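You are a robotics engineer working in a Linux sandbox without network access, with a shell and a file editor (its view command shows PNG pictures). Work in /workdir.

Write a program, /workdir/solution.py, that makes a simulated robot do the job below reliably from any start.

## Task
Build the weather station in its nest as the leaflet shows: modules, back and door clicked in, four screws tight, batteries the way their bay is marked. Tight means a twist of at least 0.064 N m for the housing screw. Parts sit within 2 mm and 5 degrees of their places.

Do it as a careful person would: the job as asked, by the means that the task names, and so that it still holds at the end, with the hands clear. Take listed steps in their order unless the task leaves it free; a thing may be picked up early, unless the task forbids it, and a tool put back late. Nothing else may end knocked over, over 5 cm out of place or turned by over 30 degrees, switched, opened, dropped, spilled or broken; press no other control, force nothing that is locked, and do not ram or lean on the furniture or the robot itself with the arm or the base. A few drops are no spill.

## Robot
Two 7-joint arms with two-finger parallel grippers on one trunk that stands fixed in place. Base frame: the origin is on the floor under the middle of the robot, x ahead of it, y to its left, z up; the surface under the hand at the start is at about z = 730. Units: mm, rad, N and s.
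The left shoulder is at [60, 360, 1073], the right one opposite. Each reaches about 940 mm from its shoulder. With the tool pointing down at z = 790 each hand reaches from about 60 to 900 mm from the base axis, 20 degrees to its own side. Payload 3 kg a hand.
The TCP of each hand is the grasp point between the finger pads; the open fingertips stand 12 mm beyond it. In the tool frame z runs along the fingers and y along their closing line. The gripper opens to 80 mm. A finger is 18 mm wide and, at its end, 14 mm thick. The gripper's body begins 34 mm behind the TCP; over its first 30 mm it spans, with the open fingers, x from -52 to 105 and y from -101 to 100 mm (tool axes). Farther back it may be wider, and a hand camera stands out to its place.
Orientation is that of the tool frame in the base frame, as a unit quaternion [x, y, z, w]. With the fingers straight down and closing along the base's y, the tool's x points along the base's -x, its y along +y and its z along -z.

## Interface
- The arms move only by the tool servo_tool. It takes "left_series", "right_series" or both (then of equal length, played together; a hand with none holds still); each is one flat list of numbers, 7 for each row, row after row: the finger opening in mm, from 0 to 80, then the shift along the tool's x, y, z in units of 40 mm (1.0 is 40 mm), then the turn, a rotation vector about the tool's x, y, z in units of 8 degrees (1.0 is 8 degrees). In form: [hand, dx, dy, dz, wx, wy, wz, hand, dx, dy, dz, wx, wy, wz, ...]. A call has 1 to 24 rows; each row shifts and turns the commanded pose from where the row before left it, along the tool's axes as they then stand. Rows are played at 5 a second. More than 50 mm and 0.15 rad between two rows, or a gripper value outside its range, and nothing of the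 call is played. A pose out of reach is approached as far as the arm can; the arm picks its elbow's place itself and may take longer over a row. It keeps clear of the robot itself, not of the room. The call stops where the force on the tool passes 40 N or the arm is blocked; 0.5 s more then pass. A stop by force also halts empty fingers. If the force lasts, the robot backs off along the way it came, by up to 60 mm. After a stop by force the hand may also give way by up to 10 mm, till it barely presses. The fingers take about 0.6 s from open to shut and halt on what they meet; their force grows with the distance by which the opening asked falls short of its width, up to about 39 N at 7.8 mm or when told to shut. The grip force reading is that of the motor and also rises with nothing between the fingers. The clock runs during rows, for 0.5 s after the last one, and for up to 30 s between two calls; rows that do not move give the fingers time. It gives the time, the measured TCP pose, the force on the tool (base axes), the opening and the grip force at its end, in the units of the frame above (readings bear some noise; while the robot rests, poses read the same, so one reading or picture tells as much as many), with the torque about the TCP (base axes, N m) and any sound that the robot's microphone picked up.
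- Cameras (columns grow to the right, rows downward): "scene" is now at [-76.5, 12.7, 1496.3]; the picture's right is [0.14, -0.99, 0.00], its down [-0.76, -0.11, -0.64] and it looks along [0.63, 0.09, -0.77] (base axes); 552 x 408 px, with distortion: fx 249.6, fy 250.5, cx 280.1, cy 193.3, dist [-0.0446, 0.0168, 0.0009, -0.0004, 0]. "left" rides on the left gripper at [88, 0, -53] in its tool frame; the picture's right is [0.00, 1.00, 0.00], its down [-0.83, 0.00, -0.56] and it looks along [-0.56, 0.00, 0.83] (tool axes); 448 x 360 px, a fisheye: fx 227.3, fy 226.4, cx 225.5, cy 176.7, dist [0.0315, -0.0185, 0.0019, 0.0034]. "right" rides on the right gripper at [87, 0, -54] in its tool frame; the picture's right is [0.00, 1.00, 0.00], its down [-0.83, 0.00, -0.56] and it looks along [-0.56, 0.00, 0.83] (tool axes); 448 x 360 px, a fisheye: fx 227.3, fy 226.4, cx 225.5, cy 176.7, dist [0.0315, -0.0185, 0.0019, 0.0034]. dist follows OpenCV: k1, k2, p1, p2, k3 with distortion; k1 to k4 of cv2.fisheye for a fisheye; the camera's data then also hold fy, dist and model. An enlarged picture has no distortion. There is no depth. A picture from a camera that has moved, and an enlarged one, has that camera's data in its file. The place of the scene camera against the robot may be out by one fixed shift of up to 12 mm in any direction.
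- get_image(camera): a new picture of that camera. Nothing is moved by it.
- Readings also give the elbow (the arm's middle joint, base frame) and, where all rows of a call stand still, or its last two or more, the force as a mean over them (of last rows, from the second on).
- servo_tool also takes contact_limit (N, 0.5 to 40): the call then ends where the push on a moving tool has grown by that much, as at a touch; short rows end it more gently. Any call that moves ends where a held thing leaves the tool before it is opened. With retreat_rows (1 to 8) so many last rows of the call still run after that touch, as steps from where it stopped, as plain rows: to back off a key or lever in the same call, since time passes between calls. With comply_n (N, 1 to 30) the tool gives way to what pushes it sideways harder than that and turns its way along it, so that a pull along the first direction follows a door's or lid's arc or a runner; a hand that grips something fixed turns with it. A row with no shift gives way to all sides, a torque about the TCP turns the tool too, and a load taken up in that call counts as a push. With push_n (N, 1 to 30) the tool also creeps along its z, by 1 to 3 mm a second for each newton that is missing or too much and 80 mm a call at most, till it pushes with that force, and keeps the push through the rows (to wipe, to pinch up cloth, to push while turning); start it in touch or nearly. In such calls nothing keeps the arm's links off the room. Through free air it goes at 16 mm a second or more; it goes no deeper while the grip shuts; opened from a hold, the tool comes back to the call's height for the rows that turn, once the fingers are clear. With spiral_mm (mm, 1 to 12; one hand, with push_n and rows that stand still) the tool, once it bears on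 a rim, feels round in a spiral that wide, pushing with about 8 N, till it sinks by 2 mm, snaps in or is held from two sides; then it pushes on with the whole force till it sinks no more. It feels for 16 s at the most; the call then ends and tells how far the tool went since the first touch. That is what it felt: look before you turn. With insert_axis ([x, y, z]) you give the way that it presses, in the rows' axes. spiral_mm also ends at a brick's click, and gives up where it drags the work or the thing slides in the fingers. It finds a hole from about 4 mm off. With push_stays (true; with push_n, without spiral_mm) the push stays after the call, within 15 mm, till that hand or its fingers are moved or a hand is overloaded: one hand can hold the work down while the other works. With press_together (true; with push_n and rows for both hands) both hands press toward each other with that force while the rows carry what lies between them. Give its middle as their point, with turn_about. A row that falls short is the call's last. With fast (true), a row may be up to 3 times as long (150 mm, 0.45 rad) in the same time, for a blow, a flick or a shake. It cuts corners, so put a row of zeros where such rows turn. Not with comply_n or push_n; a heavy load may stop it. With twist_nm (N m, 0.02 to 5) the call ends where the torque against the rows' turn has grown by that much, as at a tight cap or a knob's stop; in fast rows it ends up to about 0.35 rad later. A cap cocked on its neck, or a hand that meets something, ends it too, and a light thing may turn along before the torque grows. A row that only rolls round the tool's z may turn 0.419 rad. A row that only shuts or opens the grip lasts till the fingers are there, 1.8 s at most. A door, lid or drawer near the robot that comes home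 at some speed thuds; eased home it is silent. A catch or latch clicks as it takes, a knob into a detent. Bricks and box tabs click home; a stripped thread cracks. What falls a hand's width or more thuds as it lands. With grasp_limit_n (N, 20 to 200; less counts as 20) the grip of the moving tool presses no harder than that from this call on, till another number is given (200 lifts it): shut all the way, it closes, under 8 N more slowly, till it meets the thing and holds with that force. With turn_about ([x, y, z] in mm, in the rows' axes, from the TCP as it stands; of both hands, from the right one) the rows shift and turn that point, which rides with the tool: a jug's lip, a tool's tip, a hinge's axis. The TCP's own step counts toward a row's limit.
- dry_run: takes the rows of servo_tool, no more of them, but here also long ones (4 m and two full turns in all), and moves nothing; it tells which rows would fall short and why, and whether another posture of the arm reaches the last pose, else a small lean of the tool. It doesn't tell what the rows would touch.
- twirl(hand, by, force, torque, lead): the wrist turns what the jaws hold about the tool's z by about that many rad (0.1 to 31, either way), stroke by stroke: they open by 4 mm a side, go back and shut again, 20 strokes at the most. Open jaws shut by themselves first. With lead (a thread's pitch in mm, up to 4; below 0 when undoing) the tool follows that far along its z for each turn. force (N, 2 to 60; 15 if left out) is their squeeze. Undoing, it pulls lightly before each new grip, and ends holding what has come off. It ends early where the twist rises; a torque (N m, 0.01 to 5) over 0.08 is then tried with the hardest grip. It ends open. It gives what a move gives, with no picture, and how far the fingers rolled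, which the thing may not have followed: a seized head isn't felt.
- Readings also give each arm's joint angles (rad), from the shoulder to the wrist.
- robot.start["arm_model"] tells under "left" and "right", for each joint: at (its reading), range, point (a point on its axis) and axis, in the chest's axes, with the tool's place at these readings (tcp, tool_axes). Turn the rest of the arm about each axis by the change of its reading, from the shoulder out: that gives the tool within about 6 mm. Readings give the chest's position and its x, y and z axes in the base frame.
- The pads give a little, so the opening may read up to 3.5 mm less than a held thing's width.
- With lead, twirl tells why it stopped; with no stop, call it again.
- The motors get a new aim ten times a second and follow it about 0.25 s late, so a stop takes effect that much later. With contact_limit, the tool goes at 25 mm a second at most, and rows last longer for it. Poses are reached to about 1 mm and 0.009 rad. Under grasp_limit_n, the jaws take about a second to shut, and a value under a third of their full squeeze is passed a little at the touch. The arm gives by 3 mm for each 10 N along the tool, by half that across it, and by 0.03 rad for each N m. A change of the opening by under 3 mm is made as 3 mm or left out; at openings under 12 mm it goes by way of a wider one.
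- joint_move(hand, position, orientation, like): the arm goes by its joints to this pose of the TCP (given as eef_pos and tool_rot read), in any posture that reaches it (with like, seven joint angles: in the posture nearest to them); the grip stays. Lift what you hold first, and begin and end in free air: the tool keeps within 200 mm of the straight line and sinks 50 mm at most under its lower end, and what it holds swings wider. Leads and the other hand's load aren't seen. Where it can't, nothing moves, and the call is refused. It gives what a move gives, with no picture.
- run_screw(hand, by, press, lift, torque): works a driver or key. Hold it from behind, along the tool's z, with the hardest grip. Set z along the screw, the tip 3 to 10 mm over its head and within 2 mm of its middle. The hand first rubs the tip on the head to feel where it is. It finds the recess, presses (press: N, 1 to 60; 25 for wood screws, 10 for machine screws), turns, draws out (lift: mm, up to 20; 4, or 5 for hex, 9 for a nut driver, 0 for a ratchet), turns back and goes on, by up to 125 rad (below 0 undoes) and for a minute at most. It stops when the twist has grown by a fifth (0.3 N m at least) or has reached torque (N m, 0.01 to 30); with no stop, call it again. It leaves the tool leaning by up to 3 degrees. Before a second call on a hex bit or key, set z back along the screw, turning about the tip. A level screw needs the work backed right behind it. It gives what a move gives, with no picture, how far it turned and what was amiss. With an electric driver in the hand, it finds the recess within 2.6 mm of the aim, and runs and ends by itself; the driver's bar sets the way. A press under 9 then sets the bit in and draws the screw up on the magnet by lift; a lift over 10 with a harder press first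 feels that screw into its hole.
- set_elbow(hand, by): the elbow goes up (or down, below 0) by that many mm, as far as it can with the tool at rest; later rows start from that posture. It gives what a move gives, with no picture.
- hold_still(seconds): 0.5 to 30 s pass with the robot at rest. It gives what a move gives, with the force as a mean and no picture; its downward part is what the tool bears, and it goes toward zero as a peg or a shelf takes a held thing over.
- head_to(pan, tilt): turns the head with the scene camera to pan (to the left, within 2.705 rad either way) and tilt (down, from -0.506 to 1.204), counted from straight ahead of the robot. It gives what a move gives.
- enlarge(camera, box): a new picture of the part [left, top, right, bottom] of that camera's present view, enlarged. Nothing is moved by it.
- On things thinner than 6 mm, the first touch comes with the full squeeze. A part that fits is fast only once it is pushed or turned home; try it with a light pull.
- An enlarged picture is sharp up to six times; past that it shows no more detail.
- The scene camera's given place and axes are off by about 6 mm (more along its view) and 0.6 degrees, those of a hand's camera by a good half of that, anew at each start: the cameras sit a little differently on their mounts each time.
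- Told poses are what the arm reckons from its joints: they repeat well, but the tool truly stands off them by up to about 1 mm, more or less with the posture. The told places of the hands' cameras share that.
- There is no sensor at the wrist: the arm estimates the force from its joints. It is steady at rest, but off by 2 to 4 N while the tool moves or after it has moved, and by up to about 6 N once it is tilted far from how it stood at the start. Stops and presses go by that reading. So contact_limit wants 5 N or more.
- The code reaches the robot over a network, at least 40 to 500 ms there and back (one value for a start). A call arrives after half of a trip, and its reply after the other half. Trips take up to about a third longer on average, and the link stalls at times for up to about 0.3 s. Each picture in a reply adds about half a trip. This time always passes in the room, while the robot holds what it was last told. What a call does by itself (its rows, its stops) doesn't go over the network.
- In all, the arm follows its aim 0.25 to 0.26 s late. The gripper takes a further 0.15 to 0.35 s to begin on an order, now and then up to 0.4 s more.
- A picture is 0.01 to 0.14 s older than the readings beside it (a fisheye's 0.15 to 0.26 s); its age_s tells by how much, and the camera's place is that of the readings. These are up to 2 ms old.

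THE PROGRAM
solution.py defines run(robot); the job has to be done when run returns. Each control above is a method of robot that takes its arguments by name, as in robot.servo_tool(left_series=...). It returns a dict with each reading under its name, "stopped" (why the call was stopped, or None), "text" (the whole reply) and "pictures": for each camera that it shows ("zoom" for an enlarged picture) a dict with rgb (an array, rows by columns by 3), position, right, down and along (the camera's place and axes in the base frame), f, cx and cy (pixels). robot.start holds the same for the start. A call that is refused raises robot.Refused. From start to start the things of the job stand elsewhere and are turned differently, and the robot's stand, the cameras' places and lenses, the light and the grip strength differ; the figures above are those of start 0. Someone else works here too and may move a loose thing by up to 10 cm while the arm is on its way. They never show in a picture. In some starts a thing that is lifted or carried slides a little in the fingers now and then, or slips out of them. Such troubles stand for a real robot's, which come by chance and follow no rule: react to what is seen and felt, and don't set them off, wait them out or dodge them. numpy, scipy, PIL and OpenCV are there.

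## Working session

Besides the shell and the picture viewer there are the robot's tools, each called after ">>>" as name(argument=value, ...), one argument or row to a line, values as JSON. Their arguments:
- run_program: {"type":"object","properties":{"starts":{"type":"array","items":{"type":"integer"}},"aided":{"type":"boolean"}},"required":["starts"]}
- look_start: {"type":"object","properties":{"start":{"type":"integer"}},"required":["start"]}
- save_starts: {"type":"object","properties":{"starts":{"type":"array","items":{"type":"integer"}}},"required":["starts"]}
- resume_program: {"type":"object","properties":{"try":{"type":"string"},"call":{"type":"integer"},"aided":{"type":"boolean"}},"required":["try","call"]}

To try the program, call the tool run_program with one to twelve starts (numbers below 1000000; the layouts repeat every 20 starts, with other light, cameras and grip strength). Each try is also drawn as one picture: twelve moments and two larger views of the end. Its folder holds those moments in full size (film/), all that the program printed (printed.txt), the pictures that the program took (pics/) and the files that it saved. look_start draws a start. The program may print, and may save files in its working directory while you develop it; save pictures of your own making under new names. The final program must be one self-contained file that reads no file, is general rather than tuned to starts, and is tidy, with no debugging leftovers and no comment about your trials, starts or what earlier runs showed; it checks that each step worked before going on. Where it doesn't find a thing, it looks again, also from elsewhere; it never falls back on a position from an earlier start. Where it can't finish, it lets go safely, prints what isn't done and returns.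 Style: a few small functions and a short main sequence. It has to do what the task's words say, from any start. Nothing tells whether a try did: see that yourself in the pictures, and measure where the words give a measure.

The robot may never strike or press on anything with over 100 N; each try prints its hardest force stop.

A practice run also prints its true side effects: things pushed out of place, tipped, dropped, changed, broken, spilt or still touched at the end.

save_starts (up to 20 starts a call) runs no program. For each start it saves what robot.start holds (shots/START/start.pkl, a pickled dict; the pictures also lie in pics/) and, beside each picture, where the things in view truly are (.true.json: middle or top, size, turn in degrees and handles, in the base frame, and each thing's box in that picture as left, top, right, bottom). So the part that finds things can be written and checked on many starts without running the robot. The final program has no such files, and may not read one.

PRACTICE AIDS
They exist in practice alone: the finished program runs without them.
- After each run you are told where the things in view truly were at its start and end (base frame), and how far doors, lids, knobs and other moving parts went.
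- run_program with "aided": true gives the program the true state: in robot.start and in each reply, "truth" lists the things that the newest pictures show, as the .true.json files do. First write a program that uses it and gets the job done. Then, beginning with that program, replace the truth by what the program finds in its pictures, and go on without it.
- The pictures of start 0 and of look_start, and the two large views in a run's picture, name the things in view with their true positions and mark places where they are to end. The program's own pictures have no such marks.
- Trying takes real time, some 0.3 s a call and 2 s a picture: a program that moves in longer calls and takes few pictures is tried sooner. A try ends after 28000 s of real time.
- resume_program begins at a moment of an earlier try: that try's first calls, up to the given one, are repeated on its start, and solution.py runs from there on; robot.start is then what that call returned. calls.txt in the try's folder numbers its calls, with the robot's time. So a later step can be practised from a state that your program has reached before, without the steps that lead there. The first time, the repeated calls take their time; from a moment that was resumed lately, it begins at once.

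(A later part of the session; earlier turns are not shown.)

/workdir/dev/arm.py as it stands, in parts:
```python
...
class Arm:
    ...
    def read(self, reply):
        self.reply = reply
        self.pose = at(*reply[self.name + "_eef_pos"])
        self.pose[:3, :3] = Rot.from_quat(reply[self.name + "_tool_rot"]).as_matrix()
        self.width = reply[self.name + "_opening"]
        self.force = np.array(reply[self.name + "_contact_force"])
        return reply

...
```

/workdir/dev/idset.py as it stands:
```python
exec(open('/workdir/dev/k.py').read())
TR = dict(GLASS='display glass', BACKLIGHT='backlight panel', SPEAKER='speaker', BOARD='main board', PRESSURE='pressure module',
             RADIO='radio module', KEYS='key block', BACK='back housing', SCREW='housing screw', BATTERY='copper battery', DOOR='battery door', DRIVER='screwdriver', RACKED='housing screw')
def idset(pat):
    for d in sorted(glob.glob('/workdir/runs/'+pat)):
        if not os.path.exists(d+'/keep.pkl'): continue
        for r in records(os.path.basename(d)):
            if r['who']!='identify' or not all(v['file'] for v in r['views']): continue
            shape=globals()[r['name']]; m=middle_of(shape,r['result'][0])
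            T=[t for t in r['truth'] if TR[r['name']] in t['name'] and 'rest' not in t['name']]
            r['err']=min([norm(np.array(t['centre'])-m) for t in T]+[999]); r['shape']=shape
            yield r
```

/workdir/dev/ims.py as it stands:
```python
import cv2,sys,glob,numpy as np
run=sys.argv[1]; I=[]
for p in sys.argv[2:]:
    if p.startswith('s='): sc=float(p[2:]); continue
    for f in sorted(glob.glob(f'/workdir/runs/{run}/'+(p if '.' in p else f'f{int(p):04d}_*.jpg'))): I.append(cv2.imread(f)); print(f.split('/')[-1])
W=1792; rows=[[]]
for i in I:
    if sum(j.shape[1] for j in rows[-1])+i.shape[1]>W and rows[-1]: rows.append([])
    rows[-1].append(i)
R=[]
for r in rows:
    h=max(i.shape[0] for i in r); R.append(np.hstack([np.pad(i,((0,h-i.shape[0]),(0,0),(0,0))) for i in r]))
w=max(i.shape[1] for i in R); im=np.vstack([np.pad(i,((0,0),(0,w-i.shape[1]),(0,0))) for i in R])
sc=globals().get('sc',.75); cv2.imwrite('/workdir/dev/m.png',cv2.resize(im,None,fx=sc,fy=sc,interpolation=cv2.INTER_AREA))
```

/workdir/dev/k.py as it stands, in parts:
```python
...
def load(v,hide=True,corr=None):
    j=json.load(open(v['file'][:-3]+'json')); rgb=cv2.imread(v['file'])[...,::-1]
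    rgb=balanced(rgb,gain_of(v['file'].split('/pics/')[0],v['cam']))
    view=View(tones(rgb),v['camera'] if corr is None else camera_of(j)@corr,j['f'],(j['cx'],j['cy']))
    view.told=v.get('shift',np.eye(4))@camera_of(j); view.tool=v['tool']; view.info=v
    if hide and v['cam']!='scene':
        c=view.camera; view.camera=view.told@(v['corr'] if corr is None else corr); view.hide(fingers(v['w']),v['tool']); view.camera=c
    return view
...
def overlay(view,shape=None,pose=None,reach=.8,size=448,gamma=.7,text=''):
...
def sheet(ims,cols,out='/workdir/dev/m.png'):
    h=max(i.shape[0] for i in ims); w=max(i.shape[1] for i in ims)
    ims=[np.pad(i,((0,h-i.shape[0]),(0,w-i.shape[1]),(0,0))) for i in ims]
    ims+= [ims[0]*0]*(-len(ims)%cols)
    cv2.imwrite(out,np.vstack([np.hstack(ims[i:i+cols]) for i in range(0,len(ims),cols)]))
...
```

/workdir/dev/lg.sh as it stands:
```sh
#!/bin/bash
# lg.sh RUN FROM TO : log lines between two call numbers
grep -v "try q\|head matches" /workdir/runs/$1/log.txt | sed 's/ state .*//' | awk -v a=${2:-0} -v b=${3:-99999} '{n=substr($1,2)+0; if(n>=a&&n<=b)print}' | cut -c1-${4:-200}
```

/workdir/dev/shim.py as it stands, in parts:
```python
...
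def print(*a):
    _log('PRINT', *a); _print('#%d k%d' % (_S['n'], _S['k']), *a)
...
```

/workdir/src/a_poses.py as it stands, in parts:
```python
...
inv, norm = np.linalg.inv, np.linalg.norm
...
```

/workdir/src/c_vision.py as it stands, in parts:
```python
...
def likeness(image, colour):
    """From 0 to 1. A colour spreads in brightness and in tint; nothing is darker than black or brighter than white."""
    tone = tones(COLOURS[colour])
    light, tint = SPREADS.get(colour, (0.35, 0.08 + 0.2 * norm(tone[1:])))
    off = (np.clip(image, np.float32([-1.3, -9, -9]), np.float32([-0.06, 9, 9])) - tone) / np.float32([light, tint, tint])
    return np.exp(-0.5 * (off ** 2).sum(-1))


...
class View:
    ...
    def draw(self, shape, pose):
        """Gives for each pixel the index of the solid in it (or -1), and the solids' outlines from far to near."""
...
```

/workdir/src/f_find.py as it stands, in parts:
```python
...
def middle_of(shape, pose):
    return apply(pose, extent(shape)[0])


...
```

View /workdir/dev/m.png

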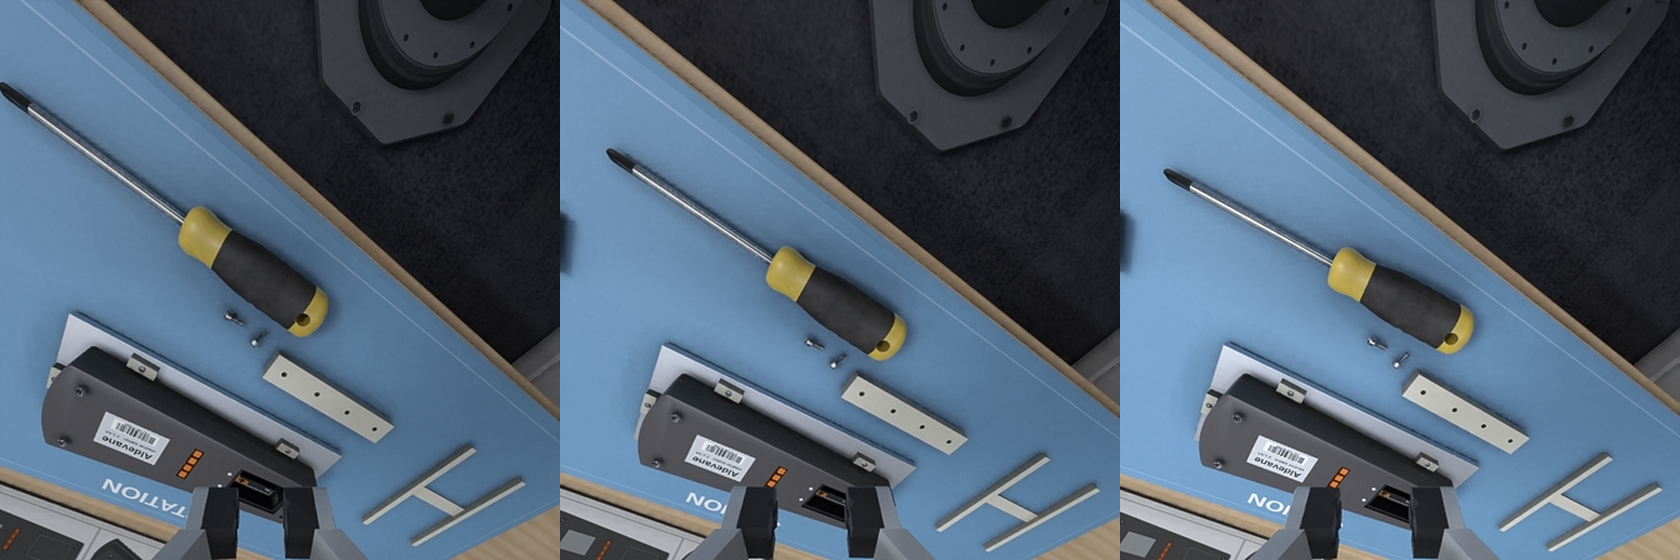

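```bash
cd /workdir && for r in runs/05[789]*; do awk -v r=$(basename $r | cut -c10-) '/gripped (left|right)/{g=$2; what=$5" "$6} /servo_tool.*left the tool/{print r, $1, what, "after", $2-g, "s", $5,$6,$7, $18,$19,$20}' $r/log.txt; done; dev/lg.sh 059_start341 470 900 200 | grep -v "hand matches\|fit locate\|slip \["
```

```text
301 #131 display glass after 3 s [587.0, 165.7, 805.3] row 6 (left
310 #129 display glass after 1 s [516.4, 195.8, 806.3] row 4 (left
322 #1301 screw fit after 1 s [516.0, -175.1, 802.8] row 2 (right
331 #209 backlight fit after 2 s [599.3, 345.9, 805.5] row 4 (left
331 #1334 screwdriver pass after 16 s [467.1, 15.7, 808.5] row 15 (right
342 #136 display glass after 4 s [512.0, 50.7, 806.6] row 9 (left
342 #178 display glass after 1 s [509.7, 95.9, 824.9] row 2 (left
342 #384 backlight fit after 1 s [499.6, 295.4, 806.2] row 4 (left
342 #833 pressure module after 1 s [525.0, -161.7, 807.5] far: 1, the
346 #272 speaker fit after 3 s [619.3, -119.6, 813.6] row 7 (right
346 #864 speaker pass after 38 s [519.4, 373.3, 898.2] | stopped in
349 #210 backlight fit after 4 s [567.9, -64.4, 806.1] row 9 (left
349 #436 main board after 4 s [615.5, -181.8, 807.7] row 6 (right
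349 #1427 screwdriver fit after 262 s [476.7, 483.0, 970.5] row 13 (left
351 #208 backlight fit after 1 s [599.7, 345.9, 805.4] row 4 (left
351 #1397 battery fit after 1 s [699.2, -306.0, 810.0] far: 1, the
351 #1448 battery fit after 1 s [624.8, -303.3, 810.3] far: 1, the
#474 670s   fit take KEYS q0.40 moved [-0.6  1.5  0.6] [ 0.2  2.5 -1.1] [ 472.7 -198.   748.6] lean[  4.2 177.5] yaw96.5 TRUE d=[-166.8  -68.   -10.7] yaw-95.0 tilt0
#486 684s   lower right left -0.4 err [-0.7  0.2 -0.4] [-0.2  0.1  0. ] [ 472.4 -197.8  752.2] lean[-0.2  0.1] yaw81 F [0.9, 0.8, 2.8]
#489 688s   fit check_load KEYS q0.09 moved [ 0.   0.3 -1.9] [ 0.1 -1.7  0.9]
#501 709s   lower left left 2.2 err [0.3 2.8 0.4] [-0.3  0.3 -0.1] [517.5  12.3 929.9] lean[-90.2  -0. ] yaw0 F [-3.1, 3.6, 1.8]
#504 716s PRINT Trying again: the fingers have no room at the key block.
#514 736s   lower right left 0.5 err [ 0.  -0.1  0.5] [-0.   0.1 -0.1] [468.7 252.4 760.9] lean[-0.4  0. ] yaw101 F [-0.6, 1.8, 1.6]
#516 739s MOUNT 4 key block
#524 755s   identify left KEYS s0.00 q0.58 [466.8 250.5 749.6] lean[-36.2 153.4] yaw105.3 TRUE d=[-169.4  381.4   -8.9] yaw-95.0 tilt0
#524 755s   identify left KEYS s0.17 q0.54 [471.2 252.9 738. ] lean[  5.  -21.6] yaw101.2 TRUE d=[-172.6  382.1   -1.5] yaw-95.0 tilt0
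#524 755s   identify left KEYS s0.17 q0.58 [466.8 250.5 749.6] lean[-36.2 153.5] yaw105.2 TRUE d=[-169.4  381.4   -8.8] yaw-95.0 tilt0
#524 755s   identify left KEYS s0.09 q0.58 [466.8 250.5 749.6] lean[-35.9 153.4] yaw105.0 TRUE d=[-169.4  381.4   -8.9] yaw-95.0 tilt0
#526 765s  TAKE key block pass left pitch 0 placer None twist 19 stretch 354 open 22
#531 773s   fit take KEYS q0.27 moved [-0.9 -0.9 -3.6] [-2.2  8.   0.2] [467.3 250.  746.5] lean[-35.4 162.1] yaw-76.9 TRUE d=[-170.3  380.5  -12.5] yaw-95.0 tilt0
#543 787s   lower left left -0.1 err [-0.2 -1.2 -0.1] [0.  0.  0.1] [469.  249.2 750.6] lean[-0. -0.] yaw-78 F [0.7, -1.5, 0.3]
#546 790s   fit check_load KEYS q0.18 moved [ 3.2 -0.2 -0.6] [-0.   8.8 -0.7]
#553 802s   lower left left -0.3 err [-0.  -0.1 -0.3] [ 0.  -0.  -0.3] [ 465.3 -197.7  761.2] lean[-0.2  0. ] yaw-99 F [-0.6, -1.0, 0.6]
#562 820s   identify right KEYS s0.00 q0.61 [ 465.9 -195.6  749.1] lean[-13.4 174.7] yaw-72.6 TRUE d=[-173.3  -65.5  -10.1] yaw-95.0 tilt0
#562 820s   identify right KEYS s0.17 q0.55 [ 467.2 -197.2  734.9] lean[-5.  -4.2] yaw79.9 TRUE d=[-173.5  -66.3   -3.9] yaw-95.0 tilt0
#562 820s   identify right KEYS s0.17 q0.62 [ 465.9 -195.5  749.2] lean[ -5.9 175. ] yaw102.6 TRUE d=[-173.3  -65.5  -10.1] yaw-95.0 tilt0
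#562 820s   identify right KEYS s0.13 q0.31 [ 473.  -194.5  743.5] lean[-14.9 -96.7] yaw-100.5 TRUE d=[-177.1  -63.    -6.9] yaw-95.0 tilt0
#567 834s  TAKE key block pass right pitch 0 placer left twist 14 stretch 368 open 22
#573 846s   fit take KEYS q0.48 moved [-0.5  0.7  1.8] [-0.   3.6 -0.5] [ 466.  -194.8  751. ] lean[-17.8 177.9] yaw110.6 TRUE d=[-173.7  -64.8   -8.2] yaw-95.0 tilt0
#585 861s   lower right left 0.5 err [-1.   0.4  0.5] [-0.2  0.  -0.1] [ 465.2 -194.4  755.5] lean[-0.2  0. ] yaw81 F [1.0, -1.3, 3.5]
#588 864s   fit check_load KEYS q0.21 moved [-0.   0.7 -2.7] [-2.1 -1.2  0.5]
#599 885s   lower left left 5.5 err [ 0.2  6.1 -0.1] [-0.1 -0.2  0.1] [516.8  16.  930.2] lean[-90.3  -0.1] yaw-0 F [-0.4, 2.5, 2.2]
#602 892s PRINT Trying again: the fingers have no room at the key block.
#612 912s   lower right left 0.2 err [-0.3 -0.6  0.2] [-0.1  0.1 -0. ] [468.4 252.  761.5] lean[-0.6  0. ] yaw101 F [1.1, 1.0, 1.9]
#614 914s MOUNT 4 key block
#622 930s   identify left KEYS s0.00 q0.57 [467.5 249.6 749.4] lean[-35.9 153.3] yaw105.2 TRUE d=[-168.6  380.5   -9.1] yaw-95.0 tilt0
#622 930s   identify left KEYS s0.17 q0.50 [471.7 252.  738.2] lean[  4.4 -22.2] yaw-79.2 TRUE d=[-172.2  381.3   -1.4] yaw-95.0 tilt0
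#622 930s   identify left KEYS s0.17 q0.57 [467.5 249.6 749.4] lean[-36.  153.3] yaw-74.8 TRUE d=[-168.6  380.5   -9.1] yaw-95.0 tilt0
#622 930s   identify left KEYS s0.10 q0.22 [475.4 251.3 744. ] lean[  19.7 -100. ] yaw-78.8 TRUE d=[-174.4  379.3   -7.1] yaw-95.0 tilt0
#624 940s  TAKE key block pass left pitch 0 placer None twist 19 stretch 355 open 22
#629 948s   fit take KEYS q0.32 moved [-0.6 -0.3 -2.6] [-2.7  6.6 -1.7] [468.1 249.8 747.1] lean[-20.3 163.2] yaw-85.5 TRUE d=[-169.2  380.2  -11.7] yaw-95.0 tilt0
#641 963s   lower left left -0.9 err [ 0.1  0.2 -0.9] [-0.   0.2  0.3] [470.3 250.3 750.5] lean[-0.   0.2] yaw-80 F [0.1, -1.1, 0.2]
#644 966s   fit check_load KEYS q0.19 moved [3.1 0.  1.3] [-0.   9.8  0. ]
#651 978s   lower left left -0.1 err [ 0.6 -0.3 -0.1] [ 0.1  0.2 -0.1] [ 465.8 -197.7  760.6] lean[1.1 0.1] yaw-99 F [0.3, 0.3, 0.1]
#660 995s   identify right KEYS s0.00 q0.52 [ 464.2 -193.8  751. ] lean[ 20.5 153.1] yaw-96.1 TRUE d=[-171.4  -64.4   -7.3] yaw-95.0 tilt0
#660 995s   identify right KEYS s0.18 q0.53 [ 469.6 -194.5  739.2] lean[ -3.1 -24.5] yaw80.9 TRUE d=[-174.6  -63.9   -0.4] yaw-95.0 tilt0
#660 995s   identify right KEYS s0.17 q0.54 [ 464.2 -193.7  751. ] lean[ 22.2 153.1] yaw82.7 TRUE d=[-171.5  -64.3   -7.3] yaw-95.0 tilt0
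#660 995s   identify right KEYS s0.12 q0.27 [ 472.6 -197.4  743. ] lean[-14.2 -92. ] yaw-99.6 TRUE d=[-177.6  -65.9   -6.6] yaw-95.0 tilt0
#662 1005s  TAKE key block shift right pitch 0 placer None twist 14 stretch 372 open 26
#667 1013s   fit take KEYS q0.30 moved [ 0.2 -1.8 -3.1] [ 2.5  5.9 -1. ] [ 465.4 -195.9  748.3] lean[ 13.5 160.3] yaw90.9 TRUE d=[-171.3  -66.2  -10.4] yaw-95.0 tilt0
#678 1027s   lower right left 9.4 err [ 0.3 -0.3  9.5] [0.2 0.1 0.2] [ 466.8 -195.8  750.6] lean[0.2 0.1] yaw80 F [-0.1, -0.2, 3.4]
#681 1030s   fit check_load KEYS q0.28 moved [-2.5 -0.3 -2.1] [ -0.1 -14.1  -0.3]
#688 1042s   lower right left -0.2 err [-0.5 -0.3 -0.2] [-0.4  0.5 -0. ] [468.2 252.3 758.5] lean[-1.6  0.3] yaw101 F [0.9, 1.0, 1.0]
#698 1060s   identify left KEYS s0.00 q0.52 [466.8 249.6 749.7] lean[-37.2 151.7] yaw105.7 TRUE d=[-169.1  380.6   -8.7] yaw-95.0 tilt0
#698 1060s   identify left KEYS s0.16 q0.51 [471.4 252.2 738.3] lean[  5.1 -23.2] yaw101.5 TRUE d=[-172.7  381.3   -1.3] yaw-95.0 tilt0
#698 1060s   identify left KEYS s0.17 q0.48 [467.  249.8 749.8] lean[-38.6 158. ] yaw105.4 TRUE d=[-170.1  380.6   -9. ] yaw-95.0 tilt0
#698 1060s   identify left KEYS s0.10 q0.25 [461.8 250.3 746.9] lean[-16.2  77.3] yaw103.6 TRUE d=[-168.4  382.4   -0.2] yaw-95.0 tilt0
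#700 1070s  TAKE key block pass left pitch 0 placer None twist 18 stretch 354 open 22
#705 1078s   fit take KEYS q0.30 moved [-0.7 -0.9 -3.8] [-2.3  8.4 -0.6] [467.5 249.1 746.4] lean[-34.9 161.1] yaw-76.8 TRUE d=[-169.9  379.7  -12.5] yaw-95.0 tilt0
#717 1092s   lower left left 0.1 err [0.2 0.5 0.1] [-0.5  0.3  0. ] [469.7 250.  750.8] lean[-0.5  0.3] yaw-79 F [0.8, -1.3, 1.3]
#720 1095s   fit check_load KEYS q0.20 moved [ 3.2 -0.1 -0. ] [ 0.   9.3 -0.4]
#727 1108s   lower left left -0.0 err [-0.5 -0.3 -0. ] [-0.3  0.1 -0. ] [ 464.7 -197.7  761.7] lean[-0.9  0.2] yaw-99 F [1.3, 0.4, 0.3]
#731 1117s     joint_move left  [377.0, 520.1, 950.8] F [0.7, 0.2, 0.8] T [0.02, 0.19, 0.0] stops so far: 1, the hardest at 60 N
#737 1126s   identify right KEYS s0.00 q0.37 [ 450.8 -192.6  761.4] lean[ 84.9 143.1] yaw-141.5 TRUE d=[-187.2  -63.8    2.5] yaw-95.0 tilt0
#737 1126s   identify right KEYS s0.19 q0.67 [ 459.6 -192.   735.2] lean[ -1.1 -17.5] yaw81.5 TRUE d=[-183.5  -61.8   -4.1] yaw-95.0 tilt0
#737 1126s   identify right KEYS s0.19 q0.63 [ 455.3 -192.1  747.9] lean[  4.1 161.3] yaw95.1 TRUE d=[-181.4  -62.1  -10.8] yaw-95.0 tilt0
#737 1126s   identify right KEYS s0.13 q0.51 [ 456.5 -194.3  744.2] lean[ -2.5 -31.2] yaw-98.4 TRUE d=[-188.8  -63.8    3.9] yaw-95.0 tilt0
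#739 1135s  TAKE key block shift right pitch 0 placer None twist 14 stretch 364 open 24
#744 1142s   fit take KEYS q0.44 moved [-1.9 -2.9  4.1] [ 1.5  5.8 -0.3] [ 456.8 -194.6  739. ] lean[  0.3 -11.7] yaw81.1 TRUE d=[-185.3  -64.7   -0. ] yaw-95.0 tilt0
#756 1158s   lower right left 0.6 err [-0.4 -0.6  0.6] [-0.1 -0.1  0. ] [ 454.3 -195.1  750.5] lean[-0.1 -0.1] yaw81 F [-0.6, 1.7, 4.6]
#759 1160s   fit check_load KEYS q0.20 moved [ 0.3 -0.2  2.7] [0.1 0.8 0. ]
#766 1172s   lower right left 0.7 err [-0.2  0.1  0.7] [-0.2  0.   0.4] [468.5 252.7 750.5] lean[-0.8 -0.1] yaw102 F [-0.4, 0.3, 3.9]
#768 1175s PRINT Trying again: the key block can't be brought to lie well.
#768 1175s MOUNT 4 key block
#776 1191s   identify left KEYS s0.00 q0.47 [471.3 253.7 737.8] lean[  5.1 -18.3] yaw101.8 TRUE d=[-171.9  382.8   -1.5] yaw-95.0 tilt0
#776 1191s   identify left KEYS s0.18 q0.49 [472.  252.5 737.9] lean[  0.4 -21.1] yaw100.3 TRUE d=[-171.7  382.4   -1.5] yaw-95.0 tilt0
#776 1191s   identify left KEYS s0.19 q0.52 [467.4 252.4 750.2] lean[ 32.8 158.5] yaw54.7 TRUE d=[-169.4  381.8   -8.5] yaw-95.0 tilt0
#776 1191s   identify left KEYS s0.11 q0.46 [466.5 250.7 746.6] lean[-24.  126.6] yaw100.0 TRUE d=[-165.7  382.1   -8.9] yaw-95.0 tilt0
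#778 1200s  TAKE key block pass left pitch 0 placer None twist 18 stretch 354 open 22
#783 1208s   fit take KEYS q0.42 moved [-0.3 -0.3 -3.7] [-3.   6.6  0.6] [468.2 252.6 746.8] lean[ 82.7 145.1] yaw-162.6 TRUE d=[-169.8  381.5  -12.2] yaw-95.0 tilt0
#796 1224s   lower left left 0.3 err [-0.3 -0.5  0.3] [-0.2 -0.   0.2] [469.5 251.2 751.3] lean[-0.2 -0. ] yaw-77 F [-1.4, 0.1, 1.7]
#799 1227s   fit check_load KEYS q0.22 moved [0.8 0.4 1.8] [ 0.1 -2.3  1. ]
#806 1240s   lower left left 0.1 err [-0.2  0.8  0.1] [0.  0.1 0.1] [ 465.  -196.6  761.6] lean[ 9.2 -1.4] yaw-99 F [-1.5, -2.1, 0.0]
#815 1256s   identify right KEYS s0.00 q0.62 [ 462.  -192.2  746.4] lean[ 29.4 159.7] yaw-102.1 TRUE d=[-174.9  -62.8  -12.4] yaw-95.0 tilt0
#815 1256s   identify right KEYS s0.19 q0.58 [ 465.5 -193.   734.7] lean[ -3.3 -16.4] yaw-98.9 TRUE d=[-177.4  -62.4   -4.4] yaw-95.0 tilt0
#815 1256s   identify right KEYS s0.20 q0.63 [ 462.4 -190.3  746.3] lean[ 33.7 158.9] yaw75.0 TRUE d=[-174.6  -60.9  -12.4] yaw-95.0 tilt0
#815 1256s   identify right KEYS s0.14 q0.64 [ 466.6 -188.8  734.2] lean[ -3.5 -17.8] yaw-98.9 TRUE d=[-176.5  -58.2   -5.1] yaw-95.0 tilt0
#817 1266s  TAKE key block shift right pitch 0 placer None twist 13 stretch 372 open 24
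#822 1273s   fit take KEYS q0.51 moved [-1.5 -2.7  4.5] [0.5 4.3 0. ] [ 464.4 -191.3  738.5] lean[ -2.9 -13.4] yaw-98.8 TRUE d=[-178.   -60.8   -0.5] yaw-95.0 tilt0
#834 1288s     servo_tool right  [462.7, -190.6, 750.1] F [0.3, 1.0, 1.9] T [0.09, 0.22, -0.04] stops so far: 2, the hardest at 60 N | stopped in row 2 (right hand): the force on the tool passed its l
#834 1288s PRINT Trying again: the right hand was stopped: stopped in row 2 (right hand): the force on the tool passed its limit at 40 N (the readings are from after the stop); the commanded pose is n
#835 1292s MOUNT 4 key block
#841 1309s   identify right KEYS s0.00 q0.63 [ 466.2 -189.1  734.7] lean[ -2.9 -17.5] yaw-98.7 TRUE d=[-176.9  -58.6   -4.5] yaw-95.0 tilt0
#841 1309s   identify right KEYS s0.19 q0.60 [ 465.2 -192.3  735.5] lean[ -1.3 -16.8] yaw81.6 TRUE d=[-177.7  -62.1   -3.7] yaw-95.0 tilt0
#841 1309s   identify right KEYS s0.18 q0.63 [ 462.  -190.7  746.9] lean[ 33.7 158.8] yaw74.9 TRUE d=[-174.9  -61.3  -11.9] yaw-95.0 tilt0
#841 1309s   identify right KEYS s0.11 q0.44 [ 463.8 -190.7  744.3] lean[ -5.3 -50.3] yaw-98.5 TRUE d=[-184.1  -59.9    1.9] yaw-95.0 tilt0
#843 1336s     joint_move right  [380.7, -519.5, 950.6] F [-0.2, 0.1, 2.6] T [0.01, 0.26, 0.04] stops so far: 2, the hardest at 60 N
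#844 1336s  TAKE key block shift right pitch 0 placer None twist 77 stretch 370 open 48
#849 1360s   fit take KEYS q0.61 moved [-2.  -3.   2.7] [ 0.5 -2.4  0.6] [ 464.6 -192.   737.5] lean[ -2.3 -19.9] yaw-98.3 TRUE d=[-178.9  -61.6   -1.8] yaw-95.0 tilt0
#858 1373s   lower right left 15.4 err [ 0.   0.2 15.6] [0.1 0.3 0.4] [ 461.6 -191.3  764.2] lean[0.1 0.3] yaw-8 F [1.3, 0.0, 2.1]
#858 1373s PRINT Trying again: the fingers have no room at the key block.
#859 1375s MOUNT 4 key block
#865 1392s   identify right KEYS s0.00 q0.61 [ 466.3 -188.9  734.9] lean[ -2.6 -17.3] yaw-98.4 TRUE d=[-176.8  -58.4   -4.4] yaw-95.0 tilt0
#865 1392s   identify right KEYS s0.19 q0.63 [ 465.4 -191.4  735.5] lean[ -3.3 -16.1] yaw81.1 TRUE d=[-177.4  -60.9   -3.6] yaw-95.0 tilt0
#865 1392s   identify right KEYS s0.19 q0.65 [ 462.1 -190.5  747.1] lean[ 34.7 158.8] yaw74.2 TRUE d=[-174.9  -61.2  -11.7] yaw-95.0 tilt0
#865 1392s   identify right KEYS s0.11 q0.65 [ 466.  -191.3  734.9] lean[ -4.  -17.7] yaw-98.9 TRUE d=[-177.1  -60.6   -4.3] yaw-95.0 tilt0
#867 1418s  TAKE key block shift right pitch 0 placer None twist 15 stretch 364 open 24
#872 1442s   fit take KEYS q0.46 moved [-1.9  0.4  2.7] [0.9 8.9 0.1] [ 461.7 -190.2  750.1] lean[ 55.5 162.1] yaw60.8 TRUE d=[-176.8  -60.7   -9. ] yaw-95.0 tilt0
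#884 1459s   lower right left 8.0 err [-0.   0.2  8.1] [-0.   0.  -0.1] [ 458.  -205.9  750.5] lean[ 0. -0.] yaw81 F [0.2, 0.8, 7.0]
#887 1464s   fit check_load KEYS q0.24 moved [-0.  -0.2 -0.3] [-0.  -0.2  0.4]
#894 1498s   lower right left 0.9 err [ 0.  -1.   0.9] [ 0.4  0.2 -0.1] [468.7 251.6 758.2] lean[0.9 0.3] yaw101 F [-0.4, 1.7, 1.0]
```

```bash
cd /workdir && dev/lg.sh 059_start341 405 474 200; dev/lg.sh 059_start341 895 960 200 | head -30; ls runs/059_start341/f04[4-7]*; python3 dev/ims.py 059_start341 $(ls runs/059_start341/f04[4-7]*identify* | head -2 | xargs -n1 basename) 474 s=.8
```

```text
#405 543s     servo_tool right  [599.6, -320.5, 750.3] F [-0.6, 1.2, 2.3] T [-0.13, 0.02, -0.03] stops so far: 1, the hardest at 60 N | stopped in row 1 (right hand): the force on the tool passed its 
#405 543s   gripped right key block shift w 13.0 slip [ 2.5 -0.   1.7] [-0.  -6.3  0. ]
#407 545s   fit check_load KEYS q0.23 moved [ 0.2  0.  -4.9] [-0.1 11.9  0.1]
#407 545s     slip [ 2.5 -0.   1.7] [-0.  -6.3  0. ] w 13.0 TRUE d=[ -42.6 -194.2   55.4] yaw-95.0 tilt0
#415 559s   lower right left 3.1 err [ 0.3 -0.2  3.3] [ 0.1 -0.  -0.2] [467.2 250.1 753.3] lean[-6.1 -1.2] yaw101 F [-1.2, 1.2, 1.9]
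#421 571s   hand matches 0.16[464. 247.]
#425 578s   identify left KEYS s0.00 q0.57 [471.  246.7 736.8] lean[ -0.2 -20.2] yaw-80.8 TRUE d=[-172.5  376.7   -2.6] yaw-95.0 tilt0
#425 578s   identify left KEYS s0.15 q0.52 [471.  246.6 737.2] lean[ -1.  -21.3] yaw99.1 TRUE d=[-172.7  376.8   -2.2] yaw-95.0 tilt0
#425 578s   identify left KEYS s0.16 q0.51 [466.6 246.2 748.5] lean[  5.6 157.1] yaw76.9 TRUE d=[-169.5  376.   -10. ] yaw-95.0 tilt0
#425 578s   identify left KEYS s0.09 q0.23 [475.  246.9 742.2] lean[ 17.6 -95.9] yaw-77.9 TRUE d=[-175.   375.    -8.2] yaw-95.0 tilt0
#427 588s  TAKE key block shift left pitch 0 placer None twist 21 stretch 357 open 24
#432 595s   fit take KEYS q0.35 moved [-0.3 -1.1 -4.2] [-1.4  8.5  2.5] [469.3 245.5 732.2] lean[ -0.9 -11.8] yaw-78.0 TRUE d=[-172.8  375.6   -6.8] yaw-95.0 tilt0
#444 610s   lower left left 7.9 err [0.5 0.2 8. ] [ 0.2  0.  -0.1] [467.3 245.7 750.4] lean[0.2 0. ] yaw-79 F [-0.4, -1.0, 4.8]
#445 611s   gripped left key block shift w 13.0 slip [0.  0.  7.9] [ 0.  -0.1  0. ]
#447 612s   fit check_load KEYS q0.27 moved [0.5 0.  2.4] [-0.1 -3.1  0. ]
#447 612s     slip [0.  0.  7.9] [ 0.  -0.1  0. ] w 13.0 TRUE d=[-175.3  375.1   55.3] yaw-95.0 tilt0
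#454 625s   lower left left 0.1 err [0.2 0.4 0.1] [0.1 0.1 0.4] [ 468.6 -199.3  757.1] lean[0.2 0.1] yaw-99 F [-1.0, -1.8, 0.7]
#459 636s   hand matches 0.17[ 471. -200.]
#463 642s   identify right KEYS s0.00 q0.56 [ 476.8 -196.3  735.8] lean[  6.2 -17.5] yaw-95.6 TRUE d=[-166.2  -67.4   -3.5] yaw-95.0 tilt0
#463 642s   identify right KEYS s0.16 q0.63 [ 472.9 -199.5  748. ] lean[  7.5 174.9] yaw93.2 TRUE d=[-166.2  -69.5  -11.3] yaw-95.0 tilt0
#463 642s   identify right KEYS s0.17 q0.52 [ 474.3 -200.4  734.4] lean[-3.2 -4.7] yaw-98.9 TRUE d=[-166.6  -69.8   -4.4] yaw-95.0 tilt0
#463 642s   identify right KEYS s0.12 q0.58 [ 475.9 -199.5  739. ] lean[ -2.8 -25.9] yaw-98.2 TRUE d=[-168.5  -69.    -0.8] yaw-95.0 tilt0
#468 658s   fit locate BOARD q0.73 moved [-0.2  0.6  0.8] [-0.  -0.  -0.6] [617.3  73.2 757.8] lean[-0.1  0. ] yaw-0.4 TRUE d=[-0.7  0.2  0.5] yaw-90.0 tilt0
#468 658s  TAKE key block pass right pitch 0 placer left twist 16 stretch 373 open 22
#474 670s   fit take KEYS q0.40 moved [-0.6  1.5  0.6] [ 0.2  2.5 -1.1] [ 472.7 -198.   748.6] lean[  4.2 177.5] yaw96.5 TRUE d=[-166.8  -68.   -10.7] yaw-95.0 tilt0
#900 1553s   hand matches 0.16[416. 388.] 0.16[463. 266.]
#904 1568s   identify left KEYS s0.16 q0.26 [422.6 398.3 731.2] lean[ -1.6 -11.6] yaw89.4 TRUE d=[-219.4  528.6   -7.8] yaw-95.0 tilt0
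#904 1568s   identify left KEYS s0.15 q0.28 [420.2 396.5 743. ] lean[ 27.8 164.4] yaw72.0 TRUE d=[-217.5  526.1  -16. ] yaw-95.0 tilt0
#908 1584s   identify left KEYS s0.00 q0.55 [464.8 266.5 748.5] lean[ 17.  155.4] yaw69.3 TRUE d=[-171.1  396.    -9.8] yaw-95.0 tilt0
#908 1584s   identify left KEYS s0.13 q0.54 [469.9 266.1 736.8] lean[ -1.6 -21.6] yaw-81.4 TRUE d=[-173.9  396.3   -2.7] yaw-95.0 tilt0
#908 1584s   identify left KEYS s0.16 q0.43 [466.4 265.4 747.6] lean[-41.4 162.6] yaw106.8 TRUE d=[-171.5  395.9  -11.4] yaw-95.0 tilt0
#908 1584s   identify left KEYS s0.11 q0.26 [473.  267.  743.3] lean[  21.4 -100.4] yaw-78.9 TRUE d=[-176.8  394.9   -7.9] yaw-95.0 tilt0
#910 1607s  TAKE key block pass left pitch 0 placer None twist 24 stretch 349 open 22
#915 1629s   fit take KEYS q0.28 moved [-0.9  0.5 -1.4] [-0.2  4.4  4.6] [464.6 266.7 747.4] lean[  8.6 160.5] yaw-109.1 TRUE d=[-172.   396.5  -11.3] yaw-95.0 tilt0
#928 1646s   lower left left -0.2 err [ 0.  -0.1 -0.2] [0.1 0.1 0.1] [467.3 266.4 751.6] lean[0.1 0.1] yaw-77 F [-0.7, -0.4, -1.0]
#929 1647s   gripped left key block pass w 13.0 slip [ 0.1  0.  -0.3] [ 0.  -5.4 -0. ]
#931 1651s   fit check_load KEYS q0.21 moved [ 0.5 -1.   0.3] [ 2.  -3.2 -1.4]
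#931 1651s     slip [ 0.1  0.  -0.3] [ 0.  -5.4 -0. ] w 13.0 TRUE d=[-172.8  396.5   56. ] yaw-95.0 tilt0
#938 1666s   lower left left -0.4 err [-0.7 -0.1 -0.4] [ 0.1 -0.3  0.1] [468.  252.5 759.9] lean[4.7 2.5] yaw-60 F [1.2, -0.8, 1.5]
#942 1677s   hand matches 0.15[467. 251.]
#946 1688s   identify left KEYS s0.00 q0.49 [465.9 252.9 748.8] lean[-55.4 156.1] yaw-80.9 TRUE d=[-171.7  383.8  -10.1] yaw-95.0 tilt0
#946 1688s   identify left KEYS s0.15 q0.48 [468.5 254.2 736.7] lean[  4.5 -12.4] yaw120.1 TRUE d=[-173.7  383.5   -2.4] yaw-95.0 tilt0
#946 1688s   identify left KEYS s0.15 q0.50 [465.9 252.9 748.8] lean[-55.9 156. ] yaw99.6 TRUE d=[-171.7  383.8  -10.1] yaw-95.0 tilt0
#948 1714s     joint_move left  [380.4, 519.8, 948.9] F [-0.4, -0.4, -1.3] T [0.07, 0.18, 0.06] stops so far: 2, the hardest at 60 N
#960 1748s   hand matches 0.48[ 640. -130.] 0.18[ 664. -132.]
runs/059_start341/f0447_check_load_KEYS.jpg
runs/059_start341/f0463_identify_KEYS.jpg
runs/059_start341/f0468_locate_BOARD.jpg
runs/059_start341/f0474_take_KEYS.jpg
f0463_identify_KEYS.jpg
f0474_take_KEYS.jpg
```

View /workdir/dev/m.png

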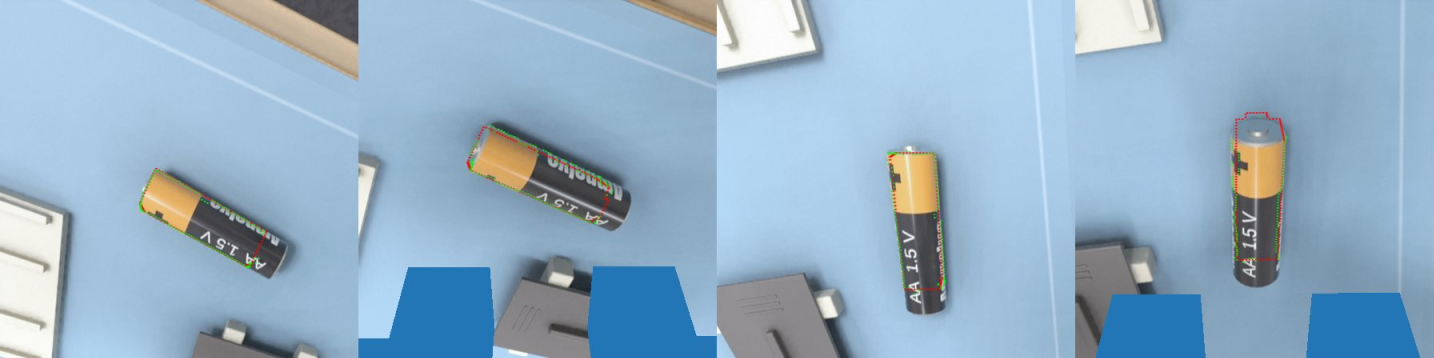

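```bash
cd /workdir && dev/lg.sh 059_start341 345 405 200; echo; dev/lg.sh 059_start351 1130 1175 230; echo; dev/lg.sh 059_start342 655 690 230;echo; grep -m1 -B8 "stops so far" runs/059_start345/log.txt | grep -v "try q" | cut -c1-250
```

```text
#352 474s   lower right left 2.1 err [0.4 0.  2.1] [-0.   0.2 -0.3] [617.8  99.2 772.8] lean[-0.2  0.5] yaw90 F [-1.1, 1.3, 2.9]
#363 487s   fit check_seated BOARD q0.87 moved [-0.1  0.5  0.4] [-0.  -0.3 -0.5] [617.4  73.1 757.4] lean[-0.1 -0.2] yaw-0.3 TRUE d=[-0.6  0.1  0.1] yaw-90.0 tilt0
#363 487s MOUNT 4 key block
#376 502s   hand matches 0.58[ 623. -225.] 0.11[ 600. -325.] 0.11[ 657. -221.] 0.09[ 581. -319.]
#380 507s   identify right KEYS s0.58 q0.42 [ 624.1 -225.4  736.8] lean[-2.1 -2.8] yaw0.4 TRUE d=[-16.4 -95.1  -2. ] yaw-95.0 tilt0
#384 513s   identify right KEYS s0.11 q0.51 [ 601.6 -327.4  737. ] lean[ 6.7 -1.7] yaw154.1 TRUE d=[ -38.7 -198.6   -1.8] yaw-95.0 tilt0
#386 519s  TAKE key block shift right pitch 0 placer None twist 14 stretch 469 open 50
#391 526s   fit take KEYS q0.55 moved [-0.6  0.  -0.1] [ 5.8 -4.   0.5] [ 601.7 -326.3  737.1] lean[12.6 -5.6] yaw154.7 TRUE d=[ -39.3 -198.6   -1.9] yaw-95.0 tilt0
#404 542s   lower right left 1.5 err [-0.2 -2.4  2.2] [-0.  -0.3 -0.6] [ 601.1 -329.6  751. ] lean[-0.  -0.3] yaw34 F [-2.3, -20.2, 8.3]
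#405 543s     servo_tool right  [599.6, -320.5, 750.3] F [-0.6, 1.2, 2.3] T [-0.13, 0.02, -0.03] stops so far: 1, the hardest at 60 N | stopped in row 1 (right hand): the force on the tool passed its 
#405 543s   gripped right key block shift w 13.0 slip [ 2.5 -0.   1.7] [-0.  -6.3  0. ]

#1137 1716s   fit take DRIVER q0.69 moved [ 0.1  0.2 -0.3] [ 0.7 -5.1 -0. ] [ 466.9 -110.3  743. ] lean[-86.3   0.4] yaw-168.1 TRUE d=[-0.6  0.9 -3.5] yaw-90.0 tilt0
#1152 1734s   lower right left 0.3 err [-0.  -0.2  0.3] [ 0.2  0.  -0.1] [464.9  15.2 751.6] lean[0.2 0. ] yaw90 F [0.6, -0.8, 0.5]
#1153 1735s   gripped right screwdriver pass w 27.1 slip [-0.2  0.   0.4] [-0.  -0.6  0. ]
#1155 1737s   fit check_load DRIVER q0.90 moved [-0.  -0.3  0.3] [ 0.   0.4 -0.2]
#1155 1737s     slip [-0.1 -0.2  0.8] [ 0.  -0.2 -0.2] w 27.1 TRUE d=[ 0.6  0.7 -3.8] yaw-90.0 tilt12
#1162 1746s     servo_tool right  [492.6, -51.1, 751.8] F [0.4, 0.5, -0.8] T [-0.09, 0.05, 0.05] stops so far: 1, the hardest at 40 N | stopped in row 2 (right hand): the force on the tool passed its limit at 40 N (the readings ar
#1162 1746s PRINT Trying again: the right hand was stopped: stopped in row 2 (right hand): the force on the tool passed its limit at 40 N (the readings are from after the stop); the commanded pose is now the measured one.
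#1173 1809s   lower right left 1.2 err [ 0.1 -0.4  1.2] [ 0.1 -0.1 -0.1] [493.5 -51.3 751.7] lean[-0.1 -0.1] yaw80 F [0.3, 0.9, 1.0]

#656 772s   identify right RADIO s0.32 q0.87 [ 406.1 -398.5  735.1] lean[16.2  1.2] yaw95.5 TRUE d=[ 0.3 -0.4  0.8] yaw5.0 tilt16
#658 776s  TAKE radio module shift right pitch 0 placer None twist 59 stretch 290 open 27
#663 782s   fit take RADIO q0.76 moved [ 0.1  0.2 -1.2] [-0.3  0.1  0.2] [ 406.3 -398.3  733.9] lean[15.9  1.3] yaw95.6 TRUE d=[ 0.4 -0.3 -0.3] yaw5.0 tilt16
#675 795s   lower right left 0.8 err [0.4 0.5 0.8] [-0.2 -0.   0. ] [ 407.7 -408.6  743.5] lean[-0.2 -0. ] yaw96 F [0.7, -3.4, -0.6]
#676 796s   gripped right radio module shift w 17.2 slip [ 0.1 -0.   0.2] [-0.   0.2 -0. ]
#678 797s   fit check_load RADIO q0.83 moved [-0.2 -0.1 -0.8] [-0.1 -1.4  0.2]
#678 797s     slip [-0.3 -0.  -0.4] [-0.1 -1.2  0.2] w 17.2 TRUE d=[-0.  -0.4 -0. ] yaw5.0 tilt16
#685 806s     servo_tool right  [519.0, -176.2, 750.1] F [2.2, -1.3, -1.5] T [0.16, 0.09, 0.11] stops so far: 1, the hardest at 40 N | stopped in row 2 (right hand): the force on the tool passed its limit at 40 N (the readings are
#685 806s PRINT Trying again: the right hand was stopped: stopped in row 2 (right hand): the force on the tool passed its limit at 40 N (the readings are from after the stop); the commanded pose is now the measured one.

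#544 737s   identify right PRESSURE s0.16 q0.39 [ 627.7 -490.5  732.1] lean[77.2 27.7] yaw26.0 TRUE d=[-0.3  1.1 -3.1] yaw-70.0 tilt0
#546 743s  TAKE pressure module shift right pitch 0 placer None twist 58 stretch 513 open 27
#551 750s   fit take PRESSURE q0.98 moved [-0.3  0.   0.8] [ 0.4 -0.3  0.2] [ 629.8 -496.8  730.4] lean[ 0.3 -0. ] yaw20.0 TRUE d=[-0.2  0.1  0.1] yaw-70.0 tilt0
#563 765s   lower right left 0.4 err [ 0.6 -0.4  0.4] [-0.3  0.   0.1] [ 630.4 -497.2  743.8] lean[-0.3 -0. ] yaw90 F [0.1, -0.6, 1.2]
#564 766s     servo_tool right  [630.4, -498.2, 744.3] F [0.7, -1.1, 1.5] T [0.04, 0.07, -0.05] stops so far: 1, the hardest at 44 N | stopped in row 1 (right hand): the force on the tool passed its limit at 44 N (the readings are from after the stop
```

```bash
cd /workdir && cat > dev/y8.py <<'E'
exec(open('/workdir/dev/idset.py').read())
out=[]
for pat in sys.argv[2:]:
  for r in idset(pat):
    if r['name'] in('SCREW','RACKED'): continue
    V=[load(v) for v in r['views']]; shape=r['shape']; pose=r['result'][0]; rng=np.random.default_rng(0)
    P=[]
    for v in V:
        index=v.draw(shape,pose)[0]; ok=(index>=0)&np.isfinite(v.image[...,0])
        k=rng.permutation(ok.sum())[:max(ok.sum()//20,min(300,ok.sum()))]
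        P.append((index[ok][k],v.image[ok][k]))
    m=middle_of(shape,pose); T=[t for t in r['truth'] if TR[r['name']] in t['name'] and 'rest' not in t['name']]
    t=min(T,key=lambda t:norm(np.array(t['centre'])-m)) if T else None
    out.append(dict(run=r['run'],n=r['n'],name=r['name'],pose=pose,q=r['result'][1],t=t,err=r['err'],P=P,views=r['views']))
pickle.dump(out,open(f'/workdir/dev/y8_{sys.argv[1]}.pkl','wb')); print(len(out))
E
(OMP_NUM_THREADS=1 timeout 570 python3 dev/y8.py 0 '057*' '058_start31*' & OMP_NUM_THREADS=1 timeout 570 python3 dev/y8.py 1 '059*' '058_start3[23]*'; wait)
cat > dev/y9.py <<'E'
exec(open('/workdir/dev/k.py').read())
E=sum([pickle.load(open(f'/workdir/dev/y8_{k}.pkl','rb')) for k in (0,1)],[])
def agree(e,th=.1):
    shape=globals()[e['name']]; idx=np.hstack([p[0] for p in e['P']]); im=np.vstack([p[1] for p in e['P']])
    L=[likeness(im[idx==k],s.colour) for k,s in enumerate(shape) if s.colour!='mirror']
    L=np.hstack(L)
    return np.mean(L>th) if len(L) else 0
if __name__=='__main__':
  for th in (.3,.1):
    for name in sorted({e['name'] for e in E}):
        S=[e for e in E if e['name']==name]
        T=[e for e in S if e['err']<(4.5 if name!='DRIVER' else 7) and e['q']>.45]; F=[e for e in S if e['err']>=7 and e['q']>.4]
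        print(f'{name:10s} true {len(T):3d} q',np.percentile([e['q'] for e in T],[0,5,50]),'col',np.percentile([agree(e,th) for e in T],[0,5,50]),'| false',len(F),sorted([(round(float(e['q']),2),round(float(agree(e,th)),2),int(e['err'])) for e in F],key=lambda x:-x[0]*x[1])[:6])
    print()
E
python3 dev/y9.py
```

```text
481
633
BACK       true  34 q [0.72 0.75 0.84] col [0.83 0.83 0.86] | false 0 []
BACKLIGHT  true  85 q [0.78 0.81 0.95] col [0.59 0.76 0.95] | false 0 []
BATTERY    true  90 q [0.48 0.55 0.7 ] col [0.48 0.54 0.62] | false 27 [(0.58, 0.94, 484), (0.54, 0.92, 488), (0.58, 0.85, 462), (0.5, 0.95, 484), (0.5, 0.91, 480), (0.44, 0.92, 487)]
BOARD      true  35 q [0.65 0.73 0.8 ] col [0.62 0.65 0.71] | false 0 []
DOOR       true  28 q [0.83 0.84 0.87] col [0.96 0.96 0.97] | false 0 []
DRIVER     true 181 q [0.6  0.63 0.73] col [0.72 0.76 0.84] | false 0 []
GLASS      true  44 q [0.65 0.72 0.92] col [0.75 0.78 0.83] | false 2 [(0.42, 0.44, 152), (0.41, 0.45, 158)]
KEYS       true  58 q [0.69 0.73 0.96] col [0.52 0.71 0.9 ] | false 67 [(1.06, 0.9, 8), (0.97, 0.9, 8), (0.91, 0.95, 8), (1.03, 0.83, 7), (0.95, 0.86, 7), (0.89, 0.9, 7)]
PRESSURE   true  78 q [0.45 0.51 0.94] col [0.2  0.25 0.84] | false 22 [(0.45, 0.8, 860), (0.46, 0.57, 107), (0.41, 0.59, 278), (0.45, 0.53, 103), (0.42, 0.54, 79), (0.44, 0.47, 55)]
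RADIO      true  76 q [0.69 0.84 0.94] col [0.73 0.81 0.92] | false 4 [(0.42, 0.55, 194), (0.47, 0.46, 211), (0.47, 0.27, 218), (0.47, 0.15, 7)]
SPEAKER    true  44 q [0.63 0.77 0.83] col [0.47 0.57 0.71] | false 29 [(0.88, 0.53, 9), (0.89, 0.52, 9), (0.87, 0.53, 9), (0.79, 0.58, 9), (0.87, 0.52, 9), (0.88, 0.51, 9)]

BACK       true  34 q [0.72 0.75 0.84] col [0.87 0.88 0.92] | false 0 []
BACKLIGHT  true  85 q [0.78 0.81 0.95] col [0.87 0.91 0.98] | false 0 []
BATTERY    true  90 q [0.48 0.55 0.7 ] col [0.62 0.66 0.72] | false 27 [(0.58, 0.98, 484), (0.58, 0.94, 462), (0.54, 0.99, 488), (0.5, 0.99, 480), (0.5, 0.99, 484), (0.51, 0.9, 488)]
BOARD      true  35 q [0.65 0.73 0.8 ] col [0.75 0.77 0.8 ] | false 0 []
DOOR       true  28 q [0.83 0.84 0.87] col [0.98 0.98 0.98] | false 0 []
DRIVER     true 181 q [0.6  0.63 0.73] col [0.86 0.89 0.92] | false 0 []
GLASS      true  44 q [0.65 0.72 0.92] col [0.81 0.83 0.88] | false 2 [(0.42, 0.5, 152), (0.41, 0.5, 158)]
KEYS       true  58 q [0.69 0.73 0.96] col [0.91 0.94 0.96] | false 67 [(1.06, 0.96, 8), (1.03, 0.96, 7), (0.97, 0.96, 8), (0.95, 0.93, 7), (0.91, 0.96, 8), (0.89, 0.95, 7)]
PRESSURE   true  78 q [0.45 0.51 0.94] col [0.26 0.33 0.94] | false 22 [(0.45, 0.83, 860), (0.45, 0.64, 103), (0.46, 0.62, 107), (0.42, 0.67, 79), (0.41, 0.67, 278), (0.45, 0.58, 616)]
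RADIO      true  76 q [0.69 0.84 0.94] col [0.9  0.93 0.97] | false 4 [(0.42, 0.58, 194), (0.47, 0.51, 211), (0.47, 0.33, 218), (0.47, 0.26, 7)]
SPEAKER    true  44 q [0.63 0.77 0.83] col [0.83 0.84 0.89] | false 29 [(0.89, 0.79, 9), (0.88, 0.76, 9), (0.87, 0.76, 9), (0.87, 0.76, 9), (0.88, 0.75, 9), (0.88, 0.75, 9)]
```

```bash
cd /workdir && cat > dev/y10.py <<'E'
exec(open('/workdir/dev/y9.py').read().replace("__name__=='__main__'","0"))
F=[e for e in E if e['err']>15 and e['q']>.42]
for name in sorted({e['name'] for e in F}):
    print(name,[(e['run'][9:],e['n'],round(float(e['q']),2),round(float(agree(e)),2)) for e in sorted(F,key=lambda e:-e['q']*agree(e)) if e['name']==name][:8])
pick=lambda name,k:[e for e in sorted(F,key=lambda e:-e['q']*agree(e)) if e['name']==name][:k]
lowB=sorted([e for e in E if e['name']=='BATTERY' and e['err']<4.5 and e['q']>.45],key=lambda e:e['q'])[:2]
lowP=sorted([e for e in E if e['name']=='PRESSURE' and e['err']<4.5 and e['q']>.45],key=agree)[:2]
ims=[]
for e in pick('BATTERY',3)+pick('PRESSURE',1)+lowB+lowP:
    for v in e['views'][:2]:
        ims.append(overlay(load(v),globals()[e['name']],e['pose'],.8,size=300,text=f"{e['run'][9:]}#{e['n']} q{e['q']:.2f} c{agree(e):.2f} err{e['err']:.0f}"))
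sheet(ims,4)
E
python3 dev/y10.py
```

```text
BATTERY [('311', 1447, 0.58, 0.98), ('311', 1392, 0.58, 0.94), ('311', 1472, 0.54, 0.99), ('311', 1447, 0.5, 0.99), ('311', 1422, 0.5, 0.99), ('311', 1486, 0.51, 0.9), ('311', 1472, 0.44, 0.98), ('309', 1510, 0.42, 0.93)]
KEYS [('307', 446, 0.45, 0.72), ('303', 530, 0.59, 0.43), ('303', 530, 0.61, 0.4), ('341', 865, 0.65, 0.36), ('341', 815, 0.62, 0.38), ('341', 865, 0.65, 0.36), ('341', 463, 0.58, 0.39), ('341', 865, 0.63, 0.36)]
PRESSURE [('324', 563, 0.45, 0.83), ('324', 584, 0.45, 0.64), ('324', 584, 0.46, 0.62), ('312', 515, 0.42, 0.67), ('324', 599, 0.45, 0.58), ('324', 542, 0.44, 0.49), ('312', 507, 0.42, 0.47), ('311', 527, 0.44, 0.34)]
RADIO [('334', 442, 0.47, 0.51), ('334', 456, 0.47, 0.33)]
```

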